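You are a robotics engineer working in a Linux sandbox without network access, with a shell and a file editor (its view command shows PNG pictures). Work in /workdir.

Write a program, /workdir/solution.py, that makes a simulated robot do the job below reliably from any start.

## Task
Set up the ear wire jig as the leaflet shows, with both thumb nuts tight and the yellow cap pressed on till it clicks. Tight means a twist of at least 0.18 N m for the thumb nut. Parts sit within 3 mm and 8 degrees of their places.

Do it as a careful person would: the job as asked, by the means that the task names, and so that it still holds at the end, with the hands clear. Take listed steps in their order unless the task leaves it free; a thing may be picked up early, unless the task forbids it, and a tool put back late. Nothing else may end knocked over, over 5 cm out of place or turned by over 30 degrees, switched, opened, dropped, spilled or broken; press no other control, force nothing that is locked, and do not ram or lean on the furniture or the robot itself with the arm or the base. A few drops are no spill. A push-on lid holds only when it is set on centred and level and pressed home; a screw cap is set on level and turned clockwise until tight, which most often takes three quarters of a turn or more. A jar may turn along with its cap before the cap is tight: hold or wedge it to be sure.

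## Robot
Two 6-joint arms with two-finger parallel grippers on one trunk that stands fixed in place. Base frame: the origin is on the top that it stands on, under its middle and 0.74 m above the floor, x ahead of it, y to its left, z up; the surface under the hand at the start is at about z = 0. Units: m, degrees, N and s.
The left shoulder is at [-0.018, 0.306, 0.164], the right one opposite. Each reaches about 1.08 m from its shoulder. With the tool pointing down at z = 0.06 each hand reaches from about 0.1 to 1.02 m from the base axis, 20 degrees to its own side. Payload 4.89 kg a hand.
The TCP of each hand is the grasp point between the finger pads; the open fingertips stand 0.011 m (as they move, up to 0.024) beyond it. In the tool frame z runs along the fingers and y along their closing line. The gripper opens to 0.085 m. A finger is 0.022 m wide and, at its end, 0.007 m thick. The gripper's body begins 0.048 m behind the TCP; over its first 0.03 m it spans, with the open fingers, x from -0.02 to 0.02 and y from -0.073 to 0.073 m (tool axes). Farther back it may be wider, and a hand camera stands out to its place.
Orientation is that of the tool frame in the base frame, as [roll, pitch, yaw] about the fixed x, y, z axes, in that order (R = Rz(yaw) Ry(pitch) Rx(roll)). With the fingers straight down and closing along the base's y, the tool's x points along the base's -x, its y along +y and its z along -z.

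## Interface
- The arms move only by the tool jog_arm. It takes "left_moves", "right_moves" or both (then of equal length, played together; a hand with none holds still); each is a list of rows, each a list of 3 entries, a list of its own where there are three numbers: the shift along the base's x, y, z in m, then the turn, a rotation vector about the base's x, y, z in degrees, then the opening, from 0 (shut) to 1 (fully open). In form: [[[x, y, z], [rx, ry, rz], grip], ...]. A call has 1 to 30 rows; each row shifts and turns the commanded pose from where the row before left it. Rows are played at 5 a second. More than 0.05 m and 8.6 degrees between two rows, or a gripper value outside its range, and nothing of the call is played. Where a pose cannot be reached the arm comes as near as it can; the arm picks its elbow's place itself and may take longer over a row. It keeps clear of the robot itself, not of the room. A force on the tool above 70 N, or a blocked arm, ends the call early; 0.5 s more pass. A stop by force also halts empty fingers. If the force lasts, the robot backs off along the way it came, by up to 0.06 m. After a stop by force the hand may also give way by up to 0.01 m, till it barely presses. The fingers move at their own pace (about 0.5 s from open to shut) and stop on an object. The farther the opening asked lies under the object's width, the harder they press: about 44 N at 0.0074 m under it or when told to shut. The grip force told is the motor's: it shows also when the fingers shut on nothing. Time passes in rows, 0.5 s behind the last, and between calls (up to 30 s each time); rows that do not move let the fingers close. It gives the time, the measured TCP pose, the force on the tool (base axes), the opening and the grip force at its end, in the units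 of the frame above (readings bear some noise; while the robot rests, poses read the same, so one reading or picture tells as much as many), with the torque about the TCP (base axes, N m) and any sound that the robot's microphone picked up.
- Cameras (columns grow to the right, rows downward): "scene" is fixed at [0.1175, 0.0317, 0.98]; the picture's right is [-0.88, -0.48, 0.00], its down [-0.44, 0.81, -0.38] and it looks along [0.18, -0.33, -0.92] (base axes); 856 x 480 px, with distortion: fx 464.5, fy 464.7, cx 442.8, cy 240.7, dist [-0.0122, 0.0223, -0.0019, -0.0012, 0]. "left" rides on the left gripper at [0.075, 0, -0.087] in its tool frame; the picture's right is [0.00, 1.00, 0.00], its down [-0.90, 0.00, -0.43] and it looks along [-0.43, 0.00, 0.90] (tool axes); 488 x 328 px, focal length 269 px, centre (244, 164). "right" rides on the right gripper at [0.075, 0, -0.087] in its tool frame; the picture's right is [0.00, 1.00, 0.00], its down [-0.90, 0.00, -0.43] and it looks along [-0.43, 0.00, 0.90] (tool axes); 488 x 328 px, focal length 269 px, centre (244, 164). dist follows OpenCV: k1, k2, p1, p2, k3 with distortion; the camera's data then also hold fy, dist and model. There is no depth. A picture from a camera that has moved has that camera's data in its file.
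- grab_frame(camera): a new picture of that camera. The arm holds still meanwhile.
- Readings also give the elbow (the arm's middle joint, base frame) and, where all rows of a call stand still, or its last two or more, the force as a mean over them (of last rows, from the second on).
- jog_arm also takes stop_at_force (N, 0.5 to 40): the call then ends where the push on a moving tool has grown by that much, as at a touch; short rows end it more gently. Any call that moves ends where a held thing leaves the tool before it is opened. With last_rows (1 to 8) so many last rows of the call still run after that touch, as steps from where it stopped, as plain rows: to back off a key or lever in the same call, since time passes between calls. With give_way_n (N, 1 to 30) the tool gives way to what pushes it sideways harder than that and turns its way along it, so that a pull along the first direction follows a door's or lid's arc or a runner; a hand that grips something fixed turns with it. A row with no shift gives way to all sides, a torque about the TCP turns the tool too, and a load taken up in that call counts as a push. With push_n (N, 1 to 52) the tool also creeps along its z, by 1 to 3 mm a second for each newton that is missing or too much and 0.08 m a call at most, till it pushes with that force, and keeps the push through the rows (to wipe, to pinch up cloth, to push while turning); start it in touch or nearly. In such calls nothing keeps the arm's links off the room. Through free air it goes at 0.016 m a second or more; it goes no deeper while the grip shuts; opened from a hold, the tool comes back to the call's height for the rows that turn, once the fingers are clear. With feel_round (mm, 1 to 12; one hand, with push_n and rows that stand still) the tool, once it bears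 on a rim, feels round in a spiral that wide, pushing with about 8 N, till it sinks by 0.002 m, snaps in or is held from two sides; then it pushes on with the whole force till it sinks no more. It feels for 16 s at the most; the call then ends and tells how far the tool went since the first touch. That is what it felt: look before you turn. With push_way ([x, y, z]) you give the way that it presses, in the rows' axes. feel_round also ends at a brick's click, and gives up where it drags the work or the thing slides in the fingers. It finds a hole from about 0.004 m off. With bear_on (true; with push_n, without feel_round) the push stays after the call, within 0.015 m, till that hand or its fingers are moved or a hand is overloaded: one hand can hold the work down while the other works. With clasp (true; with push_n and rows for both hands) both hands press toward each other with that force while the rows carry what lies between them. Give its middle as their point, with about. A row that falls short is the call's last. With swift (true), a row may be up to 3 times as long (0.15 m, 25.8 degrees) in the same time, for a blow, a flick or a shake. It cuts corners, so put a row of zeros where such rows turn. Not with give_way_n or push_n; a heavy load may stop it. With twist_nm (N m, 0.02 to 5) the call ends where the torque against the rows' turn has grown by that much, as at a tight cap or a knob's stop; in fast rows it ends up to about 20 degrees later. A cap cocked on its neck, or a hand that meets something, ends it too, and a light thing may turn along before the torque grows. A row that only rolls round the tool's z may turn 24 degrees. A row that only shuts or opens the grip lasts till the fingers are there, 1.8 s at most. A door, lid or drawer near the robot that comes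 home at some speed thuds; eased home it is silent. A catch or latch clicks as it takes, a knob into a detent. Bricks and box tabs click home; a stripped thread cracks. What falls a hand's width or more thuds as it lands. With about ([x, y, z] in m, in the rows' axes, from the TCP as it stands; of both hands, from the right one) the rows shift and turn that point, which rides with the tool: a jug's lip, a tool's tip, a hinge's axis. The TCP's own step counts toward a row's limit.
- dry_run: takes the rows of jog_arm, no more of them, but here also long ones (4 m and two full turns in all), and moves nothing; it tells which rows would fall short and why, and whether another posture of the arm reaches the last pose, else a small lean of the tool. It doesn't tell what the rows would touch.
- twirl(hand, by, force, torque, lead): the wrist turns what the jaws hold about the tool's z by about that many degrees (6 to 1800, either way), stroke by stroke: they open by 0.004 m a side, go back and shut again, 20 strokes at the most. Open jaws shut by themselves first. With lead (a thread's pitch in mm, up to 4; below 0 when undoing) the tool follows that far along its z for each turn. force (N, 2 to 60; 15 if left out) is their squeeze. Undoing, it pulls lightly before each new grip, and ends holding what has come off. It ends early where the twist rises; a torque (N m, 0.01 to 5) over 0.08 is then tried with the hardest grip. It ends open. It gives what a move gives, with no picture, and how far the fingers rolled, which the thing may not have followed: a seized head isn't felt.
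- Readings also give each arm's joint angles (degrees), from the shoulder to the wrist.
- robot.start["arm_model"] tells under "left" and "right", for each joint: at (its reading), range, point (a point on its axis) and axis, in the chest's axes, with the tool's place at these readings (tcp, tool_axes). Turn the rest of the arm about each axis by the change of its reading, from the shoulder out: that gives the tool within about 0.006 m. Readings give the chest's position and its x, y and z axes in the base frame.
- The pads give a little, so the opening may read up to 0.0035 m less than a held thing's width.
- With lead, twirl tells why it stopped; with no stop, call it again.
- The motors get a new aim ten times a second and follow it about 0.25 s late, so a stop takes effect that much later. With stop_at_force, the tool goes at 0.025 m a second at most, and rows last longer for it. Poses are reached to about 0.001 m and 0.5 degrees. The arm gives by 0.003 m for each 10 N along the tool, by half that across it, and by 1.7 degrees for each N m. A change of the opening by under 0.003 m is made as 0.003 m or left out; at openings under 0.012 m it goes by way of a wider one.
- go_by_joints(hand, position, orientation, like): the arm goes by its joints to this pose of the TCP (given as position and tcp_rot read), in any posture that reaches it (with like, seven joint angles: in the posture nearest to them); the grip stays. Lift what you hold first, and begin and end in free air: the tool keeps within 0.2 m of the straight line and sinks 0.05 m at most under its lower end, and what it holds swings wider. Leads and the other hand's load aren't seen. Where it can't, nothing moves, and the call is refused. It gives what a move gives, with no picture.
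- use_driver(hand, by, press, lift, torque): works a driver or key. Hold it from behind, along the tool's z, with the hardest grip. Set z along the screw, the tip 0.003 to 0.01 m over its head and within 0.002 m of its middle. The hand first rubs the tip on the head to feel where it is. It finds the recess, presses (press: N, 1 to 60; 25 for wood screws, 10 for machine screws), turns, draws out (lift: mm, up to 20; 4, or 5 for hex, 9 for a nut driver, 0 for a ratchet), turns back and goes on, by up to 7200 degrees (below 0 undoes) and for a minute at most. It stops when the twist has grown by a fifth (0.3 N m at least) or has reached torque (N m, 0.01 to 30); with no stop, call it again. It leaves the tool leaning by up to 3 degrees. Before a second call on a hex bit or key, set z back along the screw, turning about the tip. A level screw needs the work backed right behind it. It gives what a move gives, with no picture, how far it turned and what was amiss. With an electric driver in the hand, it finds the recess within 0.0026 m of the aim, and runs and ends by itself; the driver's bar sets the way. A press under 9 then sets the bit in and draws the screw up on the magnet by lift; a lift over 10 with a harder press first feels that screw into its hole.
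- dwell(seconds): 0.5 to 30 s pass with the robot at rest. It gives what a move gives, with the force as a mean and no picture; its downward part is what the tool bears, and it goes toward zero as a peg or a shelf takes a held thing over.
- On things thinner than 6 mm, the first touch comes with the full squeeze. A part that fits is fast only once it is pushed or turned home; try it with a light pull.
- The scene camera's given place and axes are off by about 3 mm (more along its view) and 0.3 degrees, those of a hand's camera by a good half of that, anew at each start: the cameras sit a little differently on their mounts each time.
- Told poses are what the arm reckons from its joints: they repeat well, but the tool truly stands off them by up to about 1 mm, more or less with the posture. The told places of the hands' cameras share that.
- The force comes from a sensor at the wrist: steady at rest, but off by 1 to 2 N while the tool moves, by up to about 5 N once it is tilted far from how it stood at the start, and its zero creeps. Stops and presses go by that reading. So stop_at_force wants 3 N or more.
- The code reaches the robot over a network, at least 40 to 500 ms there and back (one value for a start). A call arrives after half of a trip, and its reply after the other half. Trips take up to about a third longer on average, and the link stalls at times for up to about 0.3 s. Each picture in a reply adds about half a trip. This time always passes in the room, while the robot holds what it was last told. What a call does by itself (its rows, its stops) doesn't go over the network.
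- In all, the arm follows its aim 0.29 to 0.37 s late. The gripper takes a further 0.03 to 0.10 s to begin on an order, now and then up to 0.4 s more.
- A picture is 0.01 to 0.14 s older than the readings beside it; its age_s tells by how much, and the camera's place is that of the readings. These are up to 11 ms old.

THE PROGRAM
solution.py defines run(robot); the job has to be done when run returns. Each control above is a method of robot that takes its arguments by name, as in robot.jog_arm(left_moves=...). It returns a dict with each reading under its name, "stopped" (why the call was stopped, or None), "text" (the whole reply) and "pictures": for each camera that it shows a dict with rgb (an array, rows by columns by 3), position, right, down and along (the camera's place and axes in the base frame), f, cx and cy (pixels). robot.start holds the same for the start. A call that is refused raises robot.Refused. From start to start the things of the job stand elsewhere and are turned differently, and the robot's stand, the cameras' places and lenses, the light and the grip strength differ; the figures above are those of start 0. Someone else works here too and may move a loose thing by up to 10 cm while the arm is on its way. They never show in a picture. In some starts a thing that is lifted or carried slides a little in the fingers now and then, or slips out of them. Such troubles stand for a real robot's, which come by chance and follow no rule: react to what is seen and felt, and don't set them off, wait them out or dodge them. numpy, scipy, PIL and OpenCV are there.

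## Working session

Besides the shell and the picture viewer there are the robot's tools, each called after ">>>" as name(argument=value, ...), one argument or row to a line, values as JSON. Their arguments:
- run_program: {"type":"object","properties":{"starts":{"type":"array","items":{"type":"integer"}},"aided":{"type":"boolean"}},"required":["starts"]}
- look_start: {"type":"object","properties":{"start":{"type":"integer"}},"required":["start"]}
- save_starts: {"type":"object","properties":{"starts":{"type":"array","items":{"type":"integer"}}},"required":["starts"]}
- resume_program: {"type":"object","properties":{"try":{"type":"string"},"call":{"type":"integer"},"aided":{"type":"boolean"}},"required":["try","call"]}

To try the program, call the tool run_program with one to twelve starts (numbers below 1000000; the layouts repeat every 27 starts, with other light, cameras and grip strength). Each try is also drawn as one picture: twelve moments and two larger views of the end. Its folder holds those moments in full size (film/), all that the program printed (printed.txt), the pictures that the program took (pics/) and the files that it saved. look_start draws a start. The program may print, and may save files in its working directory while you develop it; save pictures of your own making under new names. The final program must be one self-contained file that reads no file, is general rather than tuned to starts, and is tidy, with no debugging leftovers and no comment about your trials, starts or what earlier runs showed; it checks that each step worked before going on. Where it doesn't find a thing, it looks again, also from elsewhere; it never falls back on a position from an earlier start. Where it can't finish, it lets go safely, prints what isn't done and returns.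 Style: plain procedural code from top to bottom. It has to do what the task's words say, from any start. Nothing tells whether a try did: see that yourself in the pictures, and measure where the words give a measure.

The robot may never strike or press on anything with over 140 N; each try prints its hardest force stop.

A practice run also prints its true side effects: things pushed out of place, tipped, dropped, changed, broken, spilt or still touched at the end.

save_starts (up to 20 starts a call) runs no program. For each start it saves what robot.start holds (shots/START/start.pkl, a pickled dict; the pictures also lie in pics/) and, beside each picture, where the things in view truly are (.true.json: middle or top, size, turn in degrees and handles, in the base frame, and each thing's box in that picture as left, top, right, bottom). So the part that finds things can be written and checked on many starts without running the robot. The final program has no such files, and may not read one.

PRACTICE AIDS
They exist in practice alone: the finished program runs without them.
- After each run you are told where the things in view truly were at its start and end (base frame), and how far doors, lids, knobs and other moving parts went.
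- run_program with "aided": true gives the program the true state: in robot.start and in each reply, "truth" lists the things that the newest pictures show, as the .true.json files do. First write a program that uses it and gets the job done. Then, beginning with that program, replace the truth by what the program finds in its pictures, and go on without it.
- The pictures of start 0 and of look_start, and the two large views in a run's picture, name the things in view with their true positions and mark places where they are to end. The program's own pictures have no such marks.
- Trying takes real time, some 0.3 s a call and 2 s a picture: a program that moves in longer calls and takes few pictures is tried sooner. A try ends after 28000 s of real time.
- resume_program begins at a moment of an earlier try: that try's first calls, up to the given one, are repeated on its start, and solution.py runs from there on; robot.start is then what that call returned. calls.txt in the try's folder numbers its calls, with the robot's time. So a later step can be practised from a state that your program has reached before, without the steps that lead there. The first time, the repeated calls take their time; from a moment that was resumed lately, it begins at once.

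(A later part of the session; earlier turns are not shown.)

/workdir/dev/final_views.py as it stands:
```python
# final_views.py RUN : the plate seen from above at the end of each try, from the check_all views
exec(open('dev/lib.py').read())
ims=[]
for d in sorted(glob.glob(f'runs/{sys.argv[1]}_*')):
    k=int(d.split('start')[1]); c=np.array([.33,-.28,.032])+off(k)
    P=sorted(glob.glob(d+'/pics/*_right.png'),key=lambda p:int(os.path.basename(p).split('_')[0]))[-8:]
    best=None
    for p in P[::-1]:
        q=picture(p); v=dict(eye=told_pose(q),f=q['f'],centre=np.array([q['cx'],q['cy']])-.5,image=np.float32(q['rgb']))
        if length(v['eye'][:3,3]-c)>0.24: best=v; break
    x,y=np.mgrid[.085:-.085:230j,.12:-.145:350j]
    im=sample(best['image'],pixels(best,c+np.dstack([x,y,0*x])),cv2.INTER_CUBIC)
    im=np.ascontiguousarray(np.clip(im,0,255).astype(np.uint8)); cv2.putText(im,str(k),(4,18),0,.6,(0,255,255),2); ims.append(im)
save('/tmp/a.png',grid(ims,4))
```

>>> run_program(
  starts=[234,235,236,237,238,239,240,241,242,243,244,245],
)

```text
start 234: the program ran to its end; ended at 1290 s after 599 calls; force stops 0; side effects: none; picture: runs/049_start234/film.png
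truly, at the start (base frame, m): large former middle [0.451, -0.859, 0.017], turned -5.0 degrees; small former middle [0.121, -0.788, 0.017], turned 147.0 degrees; stop peg middle [0.347, -0.945, 0.017], turned -132.0 degrees; stop peg middle [0.206, -0.652, 0.017], turned -28.0 degrees; stop peg middle [0.216, -0.686, 0.017], turned 167.0 degrees; wire guide middle [0.227, -0.392, 0.006], turned 84.0 degrees; bending lever middle [0.427, -0.64, 0.013], turned -96.0 degrees; nylon roller middle [0.438, -0.508, 0.007], turned 30.0 degrees; thumb nut middle [0.191, -0.162, 0.008], turned 31.0 degrees; thumb nut middle [0.368, -0.391, 0.008], turned -66.0 degrees; pivot cap middle [0.247, -0.344, 0.008], turned -62.0 degrees; ladybird collar middle [0.426, -0.07, 0.006], turned -90.0 degrees; left wing case middle [0.312, -0.067, 0.006], turned -90.0 degrees; ladybird spot middle [0.491, -0.04, 0.007], turned 90.0 degrees; ladybird spot middle [0.491, -0.092, 0.007], turned 90.0 degrees; leaf plaque middle [0.373, 0.13, 0.018], turned -90.0 degrees
truly, at the end (base frame, m): large former middle [0.304, -0.614, 0.023], turned -5.0 degrees; small former middle [0.338, -0.58, 0.023], turned 88.0 degrees; stop peg middle [0.338, -0.648, 0.023], turned 168.0 degrees; stop peg middle [0.304, -0.546, 0.023], turned 2.0 degrees; stop peg middle [0.304, -0.648, 0.023], turned -178.0 degrees; wire guide middle [0.317, -0.498, 0.026], turned 90.0 degrees; bending lever middle [0.377, -0.623, 0.033], turned -90.0 degrees; nylon roller middle [0.378, -0.591, 0.039], turned 21.0 degrees; thumb nut middle [0.283, -0.498, 0.039], turned -76.0 degrees; thumb nut middle [0.351, -0.498, 0.04], turned -74.0 degrees; pivot cap middle [0.377, -0.546, 0.04], turned -30.0 degrees; right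 wing case middle [0.312, -0.163, 0.006], turned -90.0 degrees; ladybird head middle [0.427, -0.175, 0.006], turned -90.0 degrees; ladybird leg middle [0.444, 0.408, 0.005], turned 0.0 degrees; ladybird leg middle [0.334, 0.408, 0.005], turned 0.0 degrees; left wing case middle [0.312, -0.067, 0.006], turned -90.0 degrees
A thumb nut is tightened to 0.30 N m.
A thumb nut is tightened to 0.27 N m.
The jig is set up.

start 235: the program ran to its end; ended at 1574 s after 756 calls; force stops 0; side effects: none; picture: runs/049_start235/film.png
truly, at the start (base frame, m): large former middle [0.32, -0.69, 0.017], turned 116.0 degrees; small former middle [0.235, -0.651, 0.011], turned 106.0 degrees; stop peg middle [0.368, -0.651, 0.017], turned -32.0 degrees; stop peg middle [0.23, -0.267, 0.006], turned 91.0 degrees; wire guide middle [0.182, -0.081, 0.006], turned -161.0 degrees; bending lever middle [0.462, -0.274, 0.013], turned -86.0 degrees; nylon roller middle [0.451, -0.021, 0.007], turned 160.0 degrees; thumb nut middle [0.391, -0.18, 0.008], turned 161.0 degrees; thumb nut middle [0.422, -0.112, 0.008], turned -34.0 degrees; pivot cap middle [0.175, -0.178, 0.008], turned 11.0 degrees; leaflet middle [0.613, -0.288, 0.133], turned -93.0 degrees; ladybird head middle [0.427, 0.075, 0.006], turned -90.0 degrees; ladybird eye middle [0.491, 0.056, 0.007], turned 90.0 degrees; right wing case middle [0.312, 0.087, 0.006], turned -90.0 degrees; ladybird eye middle [0.491, 0.106, 0.007], turned 90.0 degrees; ladybird collar middle [0.426, 0.18, 0.006], turned -90.0 degrees
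truly, at the end (base frame, m): large former middle [0.304, -0.364, 0.023], turned 70.0 degrees; small former middle [0.338, -0.329, 0.023], turned 38.0 degrees; stop peg middle [0.305, -0.397, 0.023], turned 87.0 degrees; stop peg middle [0.338, -0.397, 0.023], turned -78.0 degrees; stop peg middle [0.304, -0.296, 0.023], turned -95.0 degrees; wire guide middle [0.317, -0.248, 0.026], turned 90.0 degrees; bending lever middle [0.377, -0.372, 0.033], turned -90.0 degrees; nylon roller middle [0.377, -0.341, 0.039], turned 115.0 degrees; thumb nut middle [0.283, -0.248, 0.039], turned 143.0 degrees; thumb nut middle [0.351, -0.248, 0.039], turned -48.0 degrees; pivot cap middle [0.377, -0.296, 0.04], turned -19.0 degrees; leaflet middle [0.63, 0.38, 0.133], turned -90.0 degrees; leaf plaque middle [0.373, 0.38, 0.018], turned -90.0 degrees; leaflet middle [0.613, -0.288, 0.133], turned -93.0 degrees
A thumb nut is tightened to 0.40 N m.
A thumb nut is tightened to 0.40 N m.
Trying the small former again: stopped in row 14 (right hand): the held thing left the tool; the commanded pose is now the measured one.
The jig is set up.

start 236: the program ran to its end; ended at 1266 s after 541 calls; force stops 0; side effects: none; picture: runs/049_start236/film.png
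truly, at the start (base frame, m): large former middle [0.168, -0.312, 0.017], turned 84.0 degrees; small former middle [0.416, -0.561, 0.011], turned -90.0 degrees; stop peg middle [0.448, -0.344, 0.017], turned -130.0 degrees; stop peg middle [0.344, -0.634, 0.017], turned 31.0 degrees; stop peg middle [0.438, -0.453, 0.017], turned -7.0 degrees; wire guide middle [0.352, -0.109, 0.006], turned -1.0 degrees; bending lever middle [0.416, 0.031, 0.013], turned 176.0 degrees; nylon roller middle [0.168, -0.258, 0.007], turned 144.0 degrees; thumb nut middle [0.244, -0.014, 0.008], turned -64.0 degrees; thumb nut middle [0.408, -0.067, 0.008], turned -36.0 degrees; pivot cap middle [0.08, 0.003, 0.008], turned 93.0 degrees; leaflet middle [0.592, -0.303, 0.133], turned -91.0 degrees; ladybird eye middle [0.491, 0.106, 0.007], turned 90.0 degrees; ladybird eye middle [0.491, 0.156, 0.007], turned 90.0 degrees; ladybird head middle [0.427, 0.125, 0.006], turned -90.0 degrees; ladybird spot middle [0.491, 0.208, 0.007], turned 90.0 degrees
truly, at the end (base frame, m): large former middle [0.304, -0.314, 0.023], turned 98.0 degrees; small former middle [0.338, -0.28, 0.023], turned -18.0 degrees; stop peg middle [0.338, -0.348, 0.023], turned -161.0 degrees; stop peg middle [0.304, -0.246, 0.023], turned -45.0 degrees; stop peg middle [0.305, -0.348, 0.023], turned -22.0 degrees; wire guide middle [0.317, -0.198, 0.026], turned -90.0 degrees; bending lever middle [0.378, -0.322, 0.033], turned -90.0 degrees; nylon roller middle [0.378, -0.291, 0.039], turned 174.0 degrees; thumb nut middle [0.283, -0.198, 0.039], turned -107.0 degrees; thumb nut middle [0.351, -0.198, 0.039], turned -50.0 degrees; pivot cap middle [0.377, -0.246, 0.04], turned -147.0 degrees; leaflet middle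 [0.63, 0.43, 0.133], turned -90.0 degrees; leaf plaque middle [0.373, 0.43, 0.018], turned -90.0 degrees; leaflet middle [0.592, -0.303, 0.133], turned -91.0 degrees
A thumb nut is tightened to 0.40 N m.
A thumb nut is tightened to 0.40 N m.
The jig is set up.

start 237: the program ran to its end; ended at 1446 s after 607 calls; force stops 0; side effects: none; picture: runs/049_start237/film.png
truly, at the start (base frame, m): large former middle [0.406, -0.776, 0.017], turned -40.0 degrees; small former middle [0.18, -0.808, 0.017], turned -111.0 degrees; stop peg middle [0.319, -0.629, 0.007], turned -40.0 degrees; wire guide middle [0.375, -0.167, 0.006], turned -176.0 degrees; bending lever middle [0.415, -0.641, 0.014], turned -93.0 degrees; nylon roller middle [0.495, -0.295, 0.007], turned -98.0 degrees; thumb nut middle [0.057, -0.167, 0.008], turned 41.0 degrees; thumb nut middle [0.196, -0.36, 0.008], turned 19.0 degrees; pivot cap middle [0.279, -0.154, 0.008], turned 130.0 degrees; ladybird spot middle [0.491, 0.008, 0.007], turned 90.0 degrees; ladybird eye middle [0.491, -0.044, 0.007], turned 90.0 degrees; ladybird collar middle [0.426, 0.03, 0.006], turned -90.0 degrees; ladybird spot middle [0.491, 0.06, 0.007], turned 90.0 degrees; ladybird head middle [0.427, -0.075, 0.006], turned -90.0 degrees; ladybird eye middle [0.491, -0.094, 0.007], turned 90.0 degrees; left wing case middle [0.312, 0.033, 0.006], turned -90.0 degrees
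truly, at the end (base frame, m): large former middle [0.304, -0.514, 0.023], turned -25.0 degrees; small former middle [0.338, -0.48, 0.023], turned 54.0 degrees; stop peg middle [0.305, -0.547, 0.023], turned -123.0 degrees; stop peg middle [0.304, -0.446, 0.023], turned 37.0 degrees; stop peg middle [0.338, -0.548, 0.023], turned 1.0 degrees; wire guide middle [0.317, -0.398, 0.026], turned 90.0 degrees; bending lever middle [0.378, -0.523, 0.033], turned -90.0 degrees; nylon roller middle [0.377, -0.492, 0.039], turned -128.0 degrees; thumb nut middle [0.283, -0.398, 0.039], turned -59.0 degrees; thumb nut middle [0.351, -0.398, 0.039], turned 9.0 degrees; pivot cap middle [0.377, -0.446, 0.04], turned 71.0 degrees; right wing case middle [0.312, -0.063, 0.006], turned -90.0 degrees; ladybird head middle [0.427, -0.075, 0.006], turned -90.0 degrees
A thumb nut is tightened to 0.36 N m.
A thumb nut is tightened to 0.36 N m.
The jig is set up.

start 238: the program ran to its end; ended at 2014 s after 718 calls; force stops 0; side effects: none; picture: runs/049_start238/film.png
truly, at the start (base frame, m): large former middle [0.39, -0.826, 0.017], turned -153.0 degrees; small former middle [0.151, -0.734, 0.017], turned 132.0 degrees; stop peg middle [0.354, -0.78, 0.017], turned 84.0 degrees; stop peg middle [0.322, -0.97, 0.017], turned 169.0 degrees; stop peg middle [0.193, -0.759, 0.017], turned 19.0 degrees; wire guide middle [0.398, -0.479, 0.006], turned 11.0 degrees; bending lever middle [0.414, -0.674, 0.013], turned -101.0 degrees; thumb nut middle [0.103, -0.716, 0.008], turned 1.0 degrees; thumb nut middle [0.237, -0.287, 0.008], turned 130.0 degrees; pivot cap middle [0.297, -0.339, 0.008], turned 13.0 degrees; leaflet middle [0.58, 0.08,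 0.133], turned -90.0 degrees; ladybird spot middle [0.441, -0.09, 0.007], turned 90.0 degrees; ladybird spot middle [0.441, -0.142, 0.007], turned 90.0 degrees; ladybird collar middle [0.377, -0.12, 0.006], turned -90.0 degrees; ladybird eye middle [0.441, -0.194, 0.007], turned 90.0 degrees; ladybird eye middle [0.441, -0.244, 0.007], turned 90.0 degrees
truly, at the end (base frame, m): large former middle [0.254, -0.664, 0.023], turned -168.0 degrees; small former middle [0.288, -0.63, 0.023], turned 162.0 degrees; stop peg middle [0.288, -0.698, 0.023], turned 83.0 degrees; stop peg middle [0.254, -0.596, 0.023], turned 168.0 degrees; stop peg middle [0.255, -0.697, 0.023], turned 35.0 degrees; wire guide middle [0.267, -0.548, 0.026], turned -90.0 degrees; bending lever middle [0.327, -0.672, 0.033], turned -90.0 degrees; nylon roller middle [0.328, -0.641, 0.039], turned -150.0 degrees; thumb nut middle [0.301, -0.548, 0.039], turned 47.0 degrees; thumb nut middle [0.233, -0.548, 0.039], turned 118.0 degrees; pivot cap middle [0.327, -0.596, 0.04], turned 58.0 degrees; right wing case middle [0.262, -0.213, 0.006], turned -90.0 degrees; ladybird head middle [0.377, -0.225, 0.006], turned -90.0 degrees; left wing case middle [0.262, -0.117, 0.006], turned -90.0 degrees; ladybird eye middle [0.441, -0.244, 0.007], turned 90.0 degrees; ladybird eye middle [0.441, -0.194, 0.007], turned 90.0 degrees
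Trying the wire guide again: the fingers did not close on the wire guide.
A thumb nut is tightened to 0.40 N m.
A thumb nut is tightened to 0.40 N m.
Trying the nylon roller again: the nylon roller is no longer where it was.
The jig is set up.

start 239: the program ran to its end; ended at 1408 s after 667 calls; force stops 0; side effects: none; picture: runs/049_start239/film.png
truly, at the start (base frame, m): large former middle [0.385, -0.483, 0.017], turned -153.0 degrees; small former middle [0.467, -0.433, 0.017], turned -104.0 degrees; stop peg middle [0.201, -0.438, 0.017], turned -75.0 degrees; stop peg middle [0.467, -0.504, 0.017], turned 46.0 degrees; stop peg middle [0.26, -0.452, 0.017], turned 94.0 degrees; wire guide middle [0.432, -0.181, 0.006], turned -106.0 degrees; bending lever middle [0.417, -0.332, 0.013], turned -92.0 degrees; nylon roller middle [0.199, 0.063, 0.007], turned -122.0 degrees; thumb nut middle [0.16, -0.272, 0.008], turned 128.0 degrees; thumb nut middle [0.213, -0.353, 0.008], turned 41.0 degrees; pivot cap middle [0.285, -0.1, 0.008], turned -41.0 degrees; ladybird eye middle [0.491, 0.056, 0.007], turned 90.0 degrees; ladybird eye middle [0.491, 0.106, 0.007], turned 90.0 degrees; ladybird head middle [0.427, 0.075, 0.006], turned -90.0 degrees; ladybird spot middle [0.491, 0.158, 0.007], turned 90.0 degrees; ladybird spot middle [0.491, 0.21, 0.007], turned 90.0 degrees
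truly, at the end (base frame, m): large former middle [0.304, -0.364, 0.023], turned -153.0 degrees; small former middle [0.338, -0.33, 0.023], turned -89.0 degrees; stop peg middle [0.304, -0.397, 0.023], turned -15.0 degrees; stop peg middle [0.338, -0.398, 0.023], turned 46.0 degrees; stop peg middle [0.305, -0.296, 0.023], turned 20.0 degrees; wire guide middle [0.318, -0.248, 0.026], turned -90.0 degrees; bending lever middle [0.378, -0.372, 0.033], turned -90.0 degrees; nylon roller middle [0.378, -0.34, 0.039], turned 159.0 degrees; thumb nut middle [0.283, -0.248, 0.039], turned 69.0 degrees; thumb nut middle [0.351, -0.248, 0.039], turned -4.0 degrees; pivot cap middle [0.377, -0.296, 0.04], turned -71.0 degrees; leaflet middle [0.63, 0.38, 0.133], turned -90.0 degrees; leaf plaque middle [0.373, 0.38, 0.018], turned -90.0 degrees
A thumb nut is tightened to 0.40 N m.
Trying the thumb nut again: stopped in row 8 (right hand): the held thing left the tool; the commanded pose is now the measured one.
A thumb nut is tightened to 0.40 N m.
Trying the bending lever again: the fingers did not close on the bending lever.
The jig is set up.

start 240: the program ran to its end; ended at 1084 s after 525 calls; force stops 0; side effects: none; picture: runs/049_start240/film.png
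truly, at the start (base frame, m): large former middle [0.477, -0.417, 0.017], turned -162.0 degrees; small former middle [0.506, -0.646, 0.017], turned -152.0 degrees; stop peg middle [0.489, -0.275, 0.017], turned -109.0 degrees; wire guide middle [0.524, -0.03, 0.006], turned -152.0 degrees; bending lever middle [0.335, -0.141, 0.013], turned 180.0 degrees; nylon roller middle [0.222, -0.015, 0.007], turned 161.0 degrees; thumb nut middle [0.426, -0.35, 0.008], turned -178.0 degrees; thumb nut middle [0.177, -0.276, 0.008], turned -12.0 degrees; pivot cap middle [0.198, -0.124, 0.008], turned 61.0 degrees; leaflet middle [0.624, -0.315, 0.133], turned -92.0 degrees; ladybird head middle [0.427, 0.125, 0.006], turned -90.0 degrees; ladybird eye middle [0.491, 0.106, 0.007], turned 90.0 degrees; right wing case middle [0.312, 0.137, 0.006], turned -90.0 degrees; ladybird eye middle [0.491, 0.156, 0.007], turned 90.0 degrees; ladybird spot middle [0.491, 0.208, 0.007], turned 90.0 degrees; ladybird collar middle [0.426, 0.23, 0.006], turned -90.0 degrees
truly, at the end (base frame, m): large former middle [0.304, -0.314, 0.023], turned 168.0 degrees; small former middle [0.338, -0.28, 0.023], turned 14.0 degrees; stop peg middle [0.338, -0.348, 0.023], turned 28.0 degrees; stop peg middle [0.304, -0.348, 0.023], turned 176.0 degrees; stop peg middle [0.304, -0.246, 0.023], turned -173.0 degrees; wire guide middle [0.317, -0.198, 0.026], turned -90.0 degrees; bending lever middle [0.378, -0.323, 0.033], turned -90.0 degrees; nylon roller middle [0.377, -0.291, 0.039], turned 115.0 degrees; thumb nut middle [0.351, -0.198, 0.039], turned -155.0 degrees; thumb nut middle [0.283, -0.198, 0.039], turned -69.0 degrees; pivot cap middle [0.377, -0.246, 0.04], turned 31.0 degrees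; leaflet middle [0.63, 0.43, 0.133], turned -90.0 degrees; leaf plaque middle [0.373, 0.43, 0.018], turned -90.0 degrees
A thumb nut is tightened to 0.40 N m.
A thumb nut is tightened to 0.40 N m.
The jig is set up.

start 241: the program ran to its end; ended at 1550 s after 659 calls; force stops 0; side effects: none; picture: runs/049_start241/film.png
truly, at the start (base frame, m): large former middle [0.238, -0.707, 0.017], turned -90.0 degrees; small former middle [0.24, -0.563, 0.017], turned 108.0 degrees; stop peg middle [0.473, -0.743, 0.017], turned 12.0 degrees; stop peg middle [0.243, -0.632, 0.017], turned -33.0 degrees; stop peg middle [0.474, -0.798, 0.017], turned 111.0 degrees; wire guide middle [0.147, -0.125, 0.006], turned 18.0 degrees; bending lever middle [0.435, -0.419, 0.013], turned 85.0 degrees; nylon roller middle [0.241, -0.353, 0.007], turned 124.0 degrees; thumb nut middle [0.267, -0.249, 0.008], turned 139.0 degrees; thumb nut middle [0.191, -0.505, 0.008], turned 124.0 degrees; pivot cap middle [0.188, -0.389, 0.008], turned 87.0 degrees; ladybird eye middle [0.491, -0.044, 0.007], turned 90.0 degrees; ladybird spot middle [0.491, 0.008, 0.007], turned 90.0 degrees; ladybird eye middle [0.491, -0.094, 0.007], turned 90.0 degrees; ladybird spot middle [0.491, 0.06, 0.007], turned 90.0 degrees; ladybird head middle [0.427, -0.075, 0.006], turned -90.0 degrees
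truly, at the end (base frame, m): large former middle [0.304, -0.514, 0.023], turned -115.0 degrees; small former middle [0.338, -0.48, 0.023], turned 44.0 degrees; stop peg middle [0.339, -0.548, 0.023], turned 11.0 degrees; stop peg middle [0.305, -0.446, 0.023], turned 12.0 degrees; stop peg middle [0.304, -0.548, 0.023], turned -3.0 degrees; wire guide middle [0.317, -0.398, 0.026], turned -90.0 degrees; bending lever middle [0.377, -0.522, 0.033], turned -90.0 degrees; nylon roller middle [0.377, -0.491, 0.039], turned -170.0 degrees; thumb nut middle [0.283, -0.398, 0.039], turned 127.0 degrees; thumb nut middle [0.351, -0.398, 0.039], turned 170.0 degrees; pivot cap middle [0.377, -0.446, 0.04], turned 117.0 degrees; right wing case middle [0.312, -0.063, 0.006], turned -90.0 degrees; ladybird head middle [0.427, -0.075, 0.006], turned -90.0 degrees
A thumb nut is tightened to 0.39 N m.
A thumb nut is tightened to 0.40 N m.
Trying the stop peg again: stopped in row 6 (right hand): the held thing left the tool; the commanded pose is now the measured one.
The jig is set up.

start 242: the program ran to its end; ended at 2070 s after 801 calls; force stops 0; side effects: none; picture: runs/049_start242/film.png
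truly, at the start (base frame, m): large former middle [0.339, -0.348, 0.023], turned 122.0 degrees; stop peg middle [0.396, -0.49, 0.006], turned -1.0 degrees; stop peg middle [0.302, -0.63, 0.017], turned -96.0 degrees; stop peg middle [0.431, -0.399, 0.017], turned -100.0 degrees; wire guide middle [0.35, -0.061, 0.006], turned 136.0 degrees; bending lever middle [0.454, -0.214, 0.013], turned 100.0 degrees; nylon roller middle [0.171, -0.031, 0.007], turned 120.0 degrees; thumb nut middle [0.198, -0.193, 0.008], turned 44.0 degrees; thumb nut middle [0.468, -0.006, 0.008], turned -69.0 degrees; pivot cap middle [0.112, -0.055, 0.008], turned -28.0 degrees; leaflet middle [0.599, -0.378, 0.133], turned -90.0 degrees; ladybird eye middle [0.491, 0.106, 0.007], turned 90.0 degrees; ladybird head middle [0.427, 0.125, 0.006], turned -90.0 degrees; ladybird eye middle [0.491, 0.156, 0.007], turned 90.0 degrees; right wing case middle [0.312, 0.137, 0.006], turned -90.0 degrees; ladybird spot middle [0.491, 0.208, 0.007], turned 90.0 degrees
truly, at the end (base frame, m): large former middle [0.305, -0.314, 0.023], turned 107.0 degrees; small former middle [0.338, -0.28, 0.023], turned -157.0 degrees; stop peg middle [0.338, -0.348, 0.023], turned 124.0 degrees; stop peg middle [0.304, -0.348, 0.023], turned 155.0 degrees; stop peg middle [0.304, -0.246, 0.023], turned -70.0 degrees; wire guide middle [0.317, -0.198, 0.026], turned 90.0 degrees; bending lever middle [0.378, -0.322, 0.033], turned -90.0 degrees; nylon roller middle [0.378, -0.29, 0.039], turned 44.0 degrees; thumb nut middle [0.283, -0.198, 0.039], turned 10.0 degrees; thumb nut middle [0.351, -0.198, 0.039], turned -83.0 degrees; pivot cap middle [0.377, -0.246, 0.04], turned -77.0 degrees; leaflet middle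 [0.63, 0.43, 0.133], turned -90.0 degrees; leaf plaque middle [0.373, 0.43, 0.018], turned -90.0 degrees; ladybird feeler middle [0.456, 0.602, 0.005], turned 0.0 degrees; ladybird feeler middle [0.366, 0.602, 0.005], turned 0.0 degrees; ladybird leg middle [0.444, 0.661, 0.005], turned 0.0 degrees
A thumb nut is tightened to 0.40 N m.
A thumb nut is tightened to 0.40 N m.
Trying the nylon roller again: the nylon roller is no longer where it was.
The jig is set up.

start 243: the program ran to its end; ended at 1146 s after 529 calls; force stops 0; side effects: none; picture: runs/049_start243/film.png
truly, at the start (base frame, m): large former middle [0.427, -0.415, 0.017], turned -87.0 degrees; stop peg middle [0.214, -0.279, 0.017], turned 153.0 degrees; stop peg middle [0.495, -0.353, 0.017], turned 142.0 degrees; stop peg middle [0.16, -0.327, 0.017], turned -97.0 degrees; wire guide middle [0.182, -0.21, 0.006], turned 130.0 degrees; bending lever middle [0.445, -0.198, 0.013], turned 88.0 degrees; nylon roller middle [0.14, -0.134, 0.007], turned -178.0 degrees; thumb nut middle [0.377, -0.006, 0.008], turned 9.0 degrees; thumb nut middle [0.255, 0.071, 0.008], turned 25.0 degrees; pivot cap middle [0.367, -0.066, 0.008], turned -39.0 degrees; ladybird eye middle [0.491, 0.106, 0.007], turned 90.0 degrees; ladybird head middle [0.427, 0.125, 0.006], turned -90.0 degrees; ladybird eye middle [0.491, 0.156, 0.007], turned 90.0 degrees; leaflet middle [0.625, -0.297, 0.133], turned -90.0 degrees; right wing case middle [0.312, 0.137, 0.006], turned -90.0 degrees; ladybird spot middle [0.491, 0.208, 0.007], turned 90.0 degrees
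truly, at the end (base frame, m): large former middle [0.304, -0.314, 0.023], turned -117.0 degrees; small former middle [0.338, -0.28, 0.023], turned 129.0 degrees; stop peg middle [0.304, -0.246, 0.023], turned 153.0 degrees; stop peg middle [0.338, -0.348, 0.023], turned 97.0 degrees; stop peg middle [0.304, -0.348, 0.023], turned -52.0 degrees; wire guide middle [0.317, -0.198, 0.026], turned 90.0 degrees; bending lever middle [0.378, -0.322, 0.033], turned -90.0 degrees; nylon roller middle [0.377, -0.29, 0.039], turned 137.0 degrees; thumb nut middle [0.283, -0.198, 0.039], turned -19.0 degrees; thumb nut middle [0.351, -0.198, 0.039], turned -20.0 degrees; pivot cap middle [0.377, -0.246, 0.04], turned -70.0 degrees; leaflet middle [0.63, 0.43, 0.133], turned -90.0 degrees; leaf plaque middle [0.373, 0.43, 0.018], turned -90.0 degrees
A thumb nut is tightened to 0.40 N m.
A thumb nut is tightened to 0.40 N m.
The jig is set up.

start 244: the program ran to its end; ended at 2147 s after 904 calls; force stops 0; side effects: none; picture: runs/049_start244/film.png
truly, at the start (base frame, m): large former middle [0.288, -0.473, 0.017], turned 175.0 degrees; small former middle [0.255, -0.608, 0.017], turned 121.0 degrees; stop peg middle [0.41, -0.548, 0.017], turned -63.0 degrees; stop peg middle [0.341, -0.469, 0.006], turned 0.0 degrees; stop peg middle [0.544, -0.591, 0.017], turned 135.0 degrees; wire guide middle [0.314, -0.12, 0.006], turned 79.0 degrees; bending lever middle [0.433, -0.374, 0.013], turned -85.0 degrees; nylon roller middle [0.487, -0.094, 0.007], turned -156.0 degrees; thumb nut middle [0.47, -0.197, 0.008], turned 164.0 degrees; thumb nut middle [0.44, -0.15, 0.008], turned -178.0 degrees; ladybird eye middle [0.491, 0.056,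 0.007], turned 90.0 degrees; ladybird head middle [0.427, 0.075, 0.006], turned -90.0 degrees; ladybird eye middle [0.491, 0.106, 0.007], turned 90.0 degrees; right wing case middle [0.312, 0.087, 0.006], turned -90.0 degrees; ladybird spot middle [0.491, 0.158, 0.007], turned 90.0 degrees; leaflet middle [0.619, -0.316, 0.133], turned -88.0 degrees
truly, at the end (base frame, m): large former middle [0.304, -0.364, 0.023], turned -158.0 degrees; small former middle [0.338, -0.33, 0.023], turned 61.0 degrees; stop peg middle [0.304, -0.296, 0.023], turned -18.0 degrees; stop peg middle [0.305, -0.398, 0.023], turned 56.0 degrees; stop peg middle [0.338, -0.398, 0.023], turned 84.0 degrees; wire guide middle [0.318, -0.248, 0.026], turned 90.0 degrees; bending lever middle [0.377, -0.372, 0.033], turned -91.0 degrees; nylon roller middle [0.378, -0.341, 0.039], turned 173.0 degrees; thumb nut middle [0.351, -0.248, 0.039], turned 157.0 degrees; thumb nut middle [0.283, -0.248, 0.039], turned 153.0 degrees; pivot cap middle [0.377, -0.296, 0.04], turned 136.0 degrees; leaflet middle [0.63, 0.38, 0.133], turned -90.0 degrees; leaf plaque middle [0.373, 0.38, 0.018], turned -90.0 degrees; leaflet middle [0.619, -0.316, 0.133], turned -88.0 degrees
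A thumb nut is tightened to 0.40 N m.
A thumb nut is tightened to 0.40 N m.
Trying the large former again: stopped in row 25 (right hand): the held thing left the tool; the commanded pose is now the measured one.
Trying the stop peg again: stopped in row 6 (right hand): the held thing left the tool; the commanded pose is now the measured one.
Trying the stop peg again: the stop peg cannot be got at.
The jig is set up.

start 245: the program ran to its end; ended at 1122 s after 520 calls; force stops 0; side effects: none; picture: runs/049_start245/film.png
truly, at the start (base frame, m): large former middle [0.433, -0.58, 0.017], turned 89.0 degrees; small former middle [0.453, -0.821, 0.017], turned -54.0 degrees; stop peg middle [0.182, -0.683, 0.017], turned 67.0 degrees; stop peg middle [0.204, -0.818, 0.017], turned 86.0 degrees; stop peg middle [0.229, -0.666, 0.017], turned 124.0 degrees; wire guide middle [0.453, -0.699, 0.006], turned -68.0 degrees; bending lever middle [0.136, -0.258, 0.013], turned 176.0 degrees; pivot cap middle [0.209, -0.614, 0.008], turned 147.0 degrees; ladybird spot middle [0.491, -0.04, 0.007], turned 90.0 degrees; leaflet middle [0.63, 0.13, 0.133], turned -90.0 degrees; ladybird collar middle [0.427, -0.07, 0.006], turned -90.0 degrees; ladybird spot middle [0.491, -0.092, 0.007], turned 90.0 degrees; ladybird eye middle [0.491, -0.144, 0.007], turned 90.0 degrees; leaf plaque middle [0.373, 0.13, 0.018], turned -90.0 degrees; left wing case middle [0.312, -0.067, 0.006], turned -90.0 degrees; ladybird head middle [0.427, -0.175, 0.006], turned -90.0 degrees
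truly, at the end (base frame, m): large former middle [0.304, -0.614, 0.023], turned -72.0 degrees; small former middle [0.338, -0.579, 0.023], turned -55.0 degrees; stop peg middle [0.338, -0.648, 0.023], turned 97.0 degrees; stop peg middle [0.304, -0.648, 0.023], turned 117.0 degrees; stop peg middle [0.304, -0.546, 0.023], turned 154.0 degrees; wire guide middle [0.317, -0.498, 0.026], turned -90.0 degrees; bending lever middle [0.378, -0.622, 0.033], turned -90.0 degrees; nylon roller middle [0.378, -0.59, 0.039], turned -155.0 degrees; thumb nut middle [0.283, -0.498, 0.039], turned 145.0 degrees; thumb nut middle [0.351, -0.498, 0.039], turned 158.0 degrees; pivot cap middle [0.377, -0.546, 0.04], turned 72.0 degrees; right wing case middle [0.312, -0.163, 0.006], turned -90.0 degrees; ladybird head middle [0.427, -0.175, 0.006], turned -90.0 degrees; ladybird leg middle [0.444, 0.408, 0.005], turned 0.0 degrees; ladybird leg middle [0.334, 0.408, 0.005], turned 0.0 degrees; left wing case middle [0.312, -0.067, 0.006], turned -90.0 degrees
A thumb nut is tightened to 0.40 N m.
A thumb nut is tightened to 0.40 N m.
The jig is set up.
```

```bash
cd /workdir; python dev/final_views.py 049
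```

```text
(no output)
```

View /tmp/a.png

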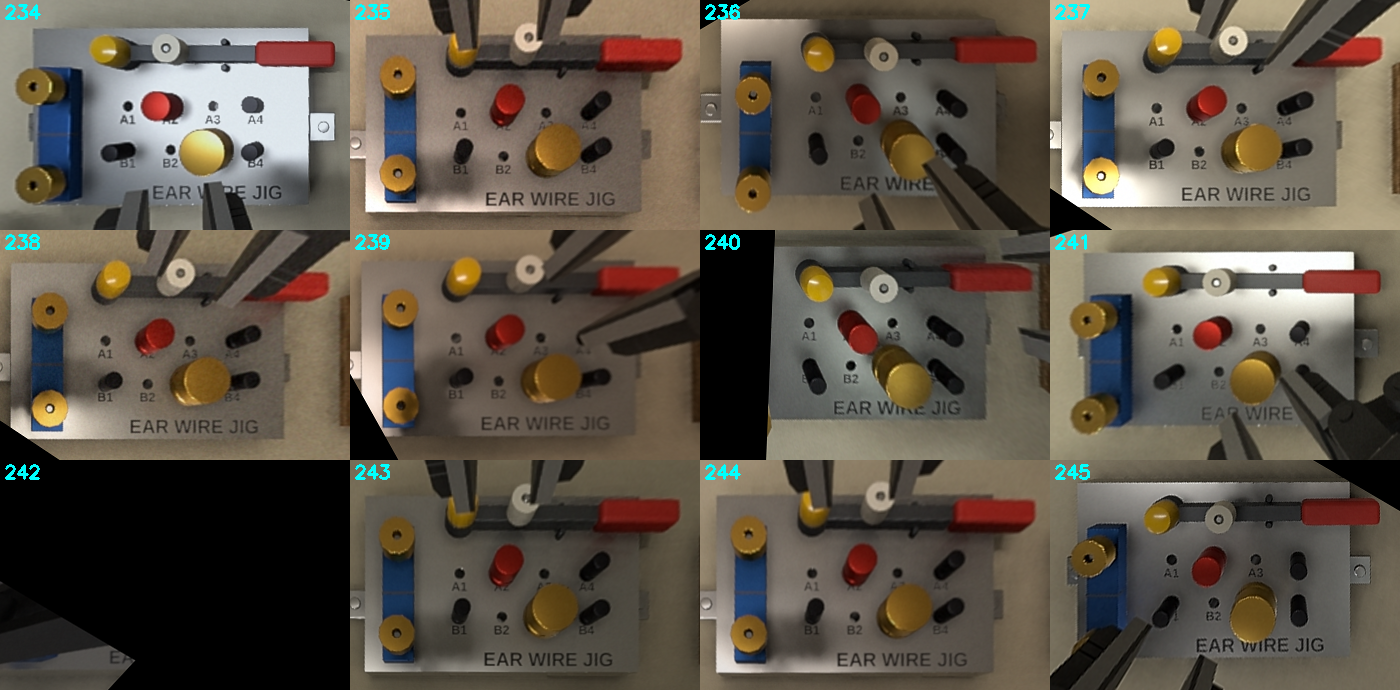

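View /workdir/runs/049_start242/film.png

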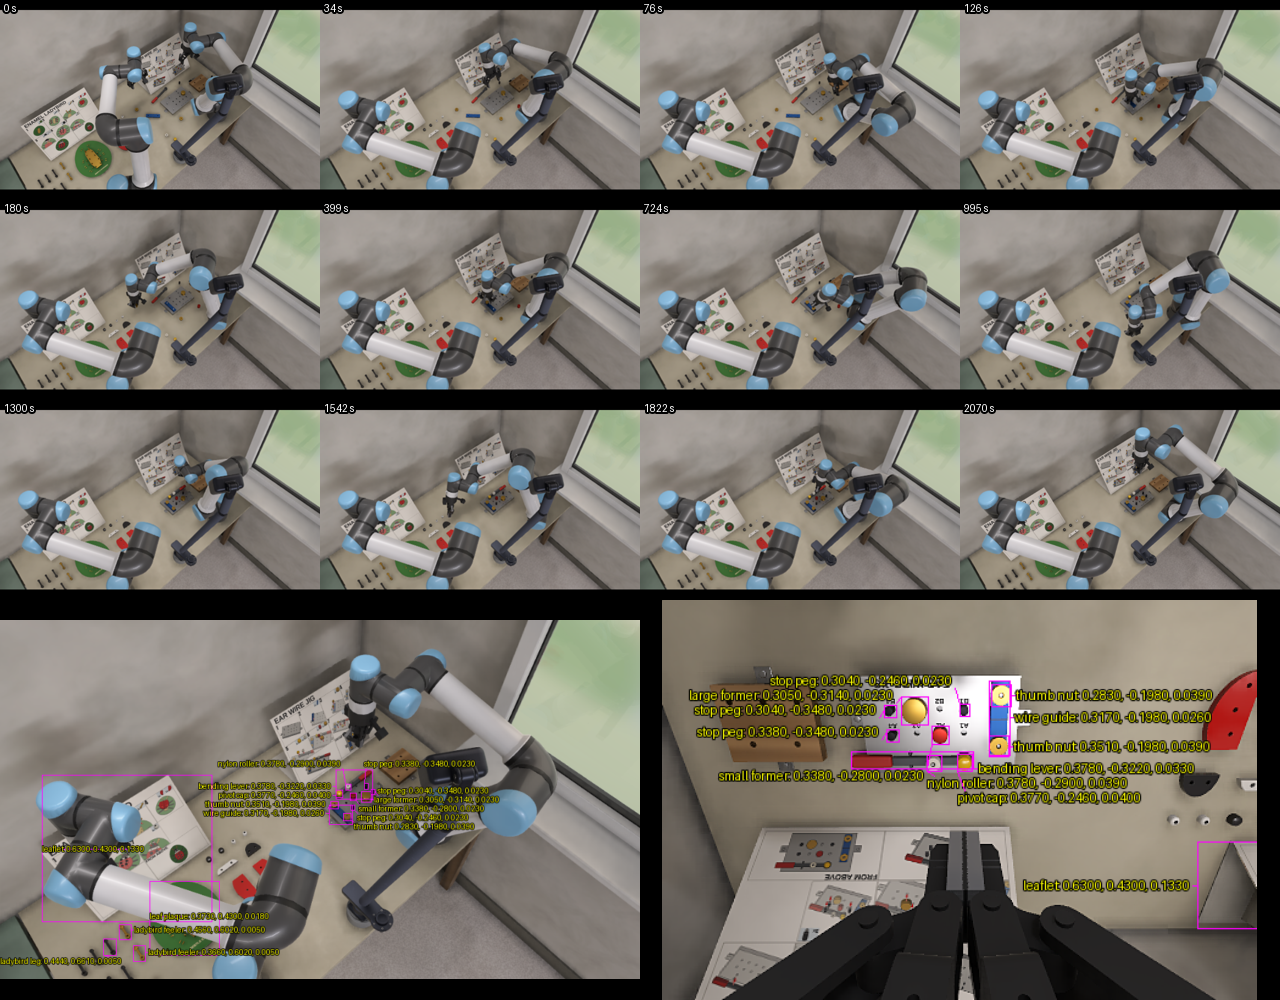

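```bash
cd /workdir && ls runs/049_start242/pics | wc -l; ls runs/049_start242/pics | tail -4; grep -c grab_frame runs/049_start242/calls.txt; ls runs/049_start242/film; cat dev/final_views.py; df -h /workdir | tail -1
```

```text
390
836_right.json
836_right.png
839_right.json
839_right.png
192
00_0s.png
01_34s.png
02_76s.png
03_126s.png
04_180s.png
05_399s.png
06_724s.png
07_995s.png
08_1300s.png
09_1542s.png
10_1822s.png
11_2070s.png
# final_views.py RUN : the plate seen from above at the end of each try, from the check_all views
exec(open('dev/lib.py').read())
ims=[]
for d in sorted(glob.glob(f'runs/{sys.argv[1]}_*')):
    k=int(d.split('start')[1]); c=np.array([.33,-.28,.032])+off(k)
    P=sorted(glob.glob(d+'/pics/*_right.png'),key=lambda p:int(os.path.basename(p).split('_')[0]))[-8:]
    best=None
    for p in P[::-1]:
        q=picture(p); v=dict(eye=told_pose(q),f=q['f'],centre=np.array([q['cx'],q['cy']])-.5,image=np.float32(q['rgb']))
        if length(v['eye'][:3,3]-c)>0.24: best=v; break
    x,y=np.mgrid[.085:-.085:230j,.12:-.145:350j]
    im=sample(best['image'],pixels(best,c+np.dstack([x,y,0*x])),cv2.INTER_CUBIC)
    im=np.ascontiguousarray(np.clip(im,0,255).astype(np.uint8)); cv2.putText(im,str(k),(4,18),0,.6,(0,255,255),2); ims.append(im)
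save('/tmp/a.png',grid(ims,4))
/dev/vda        252G  7.3G   74G   9% /
```

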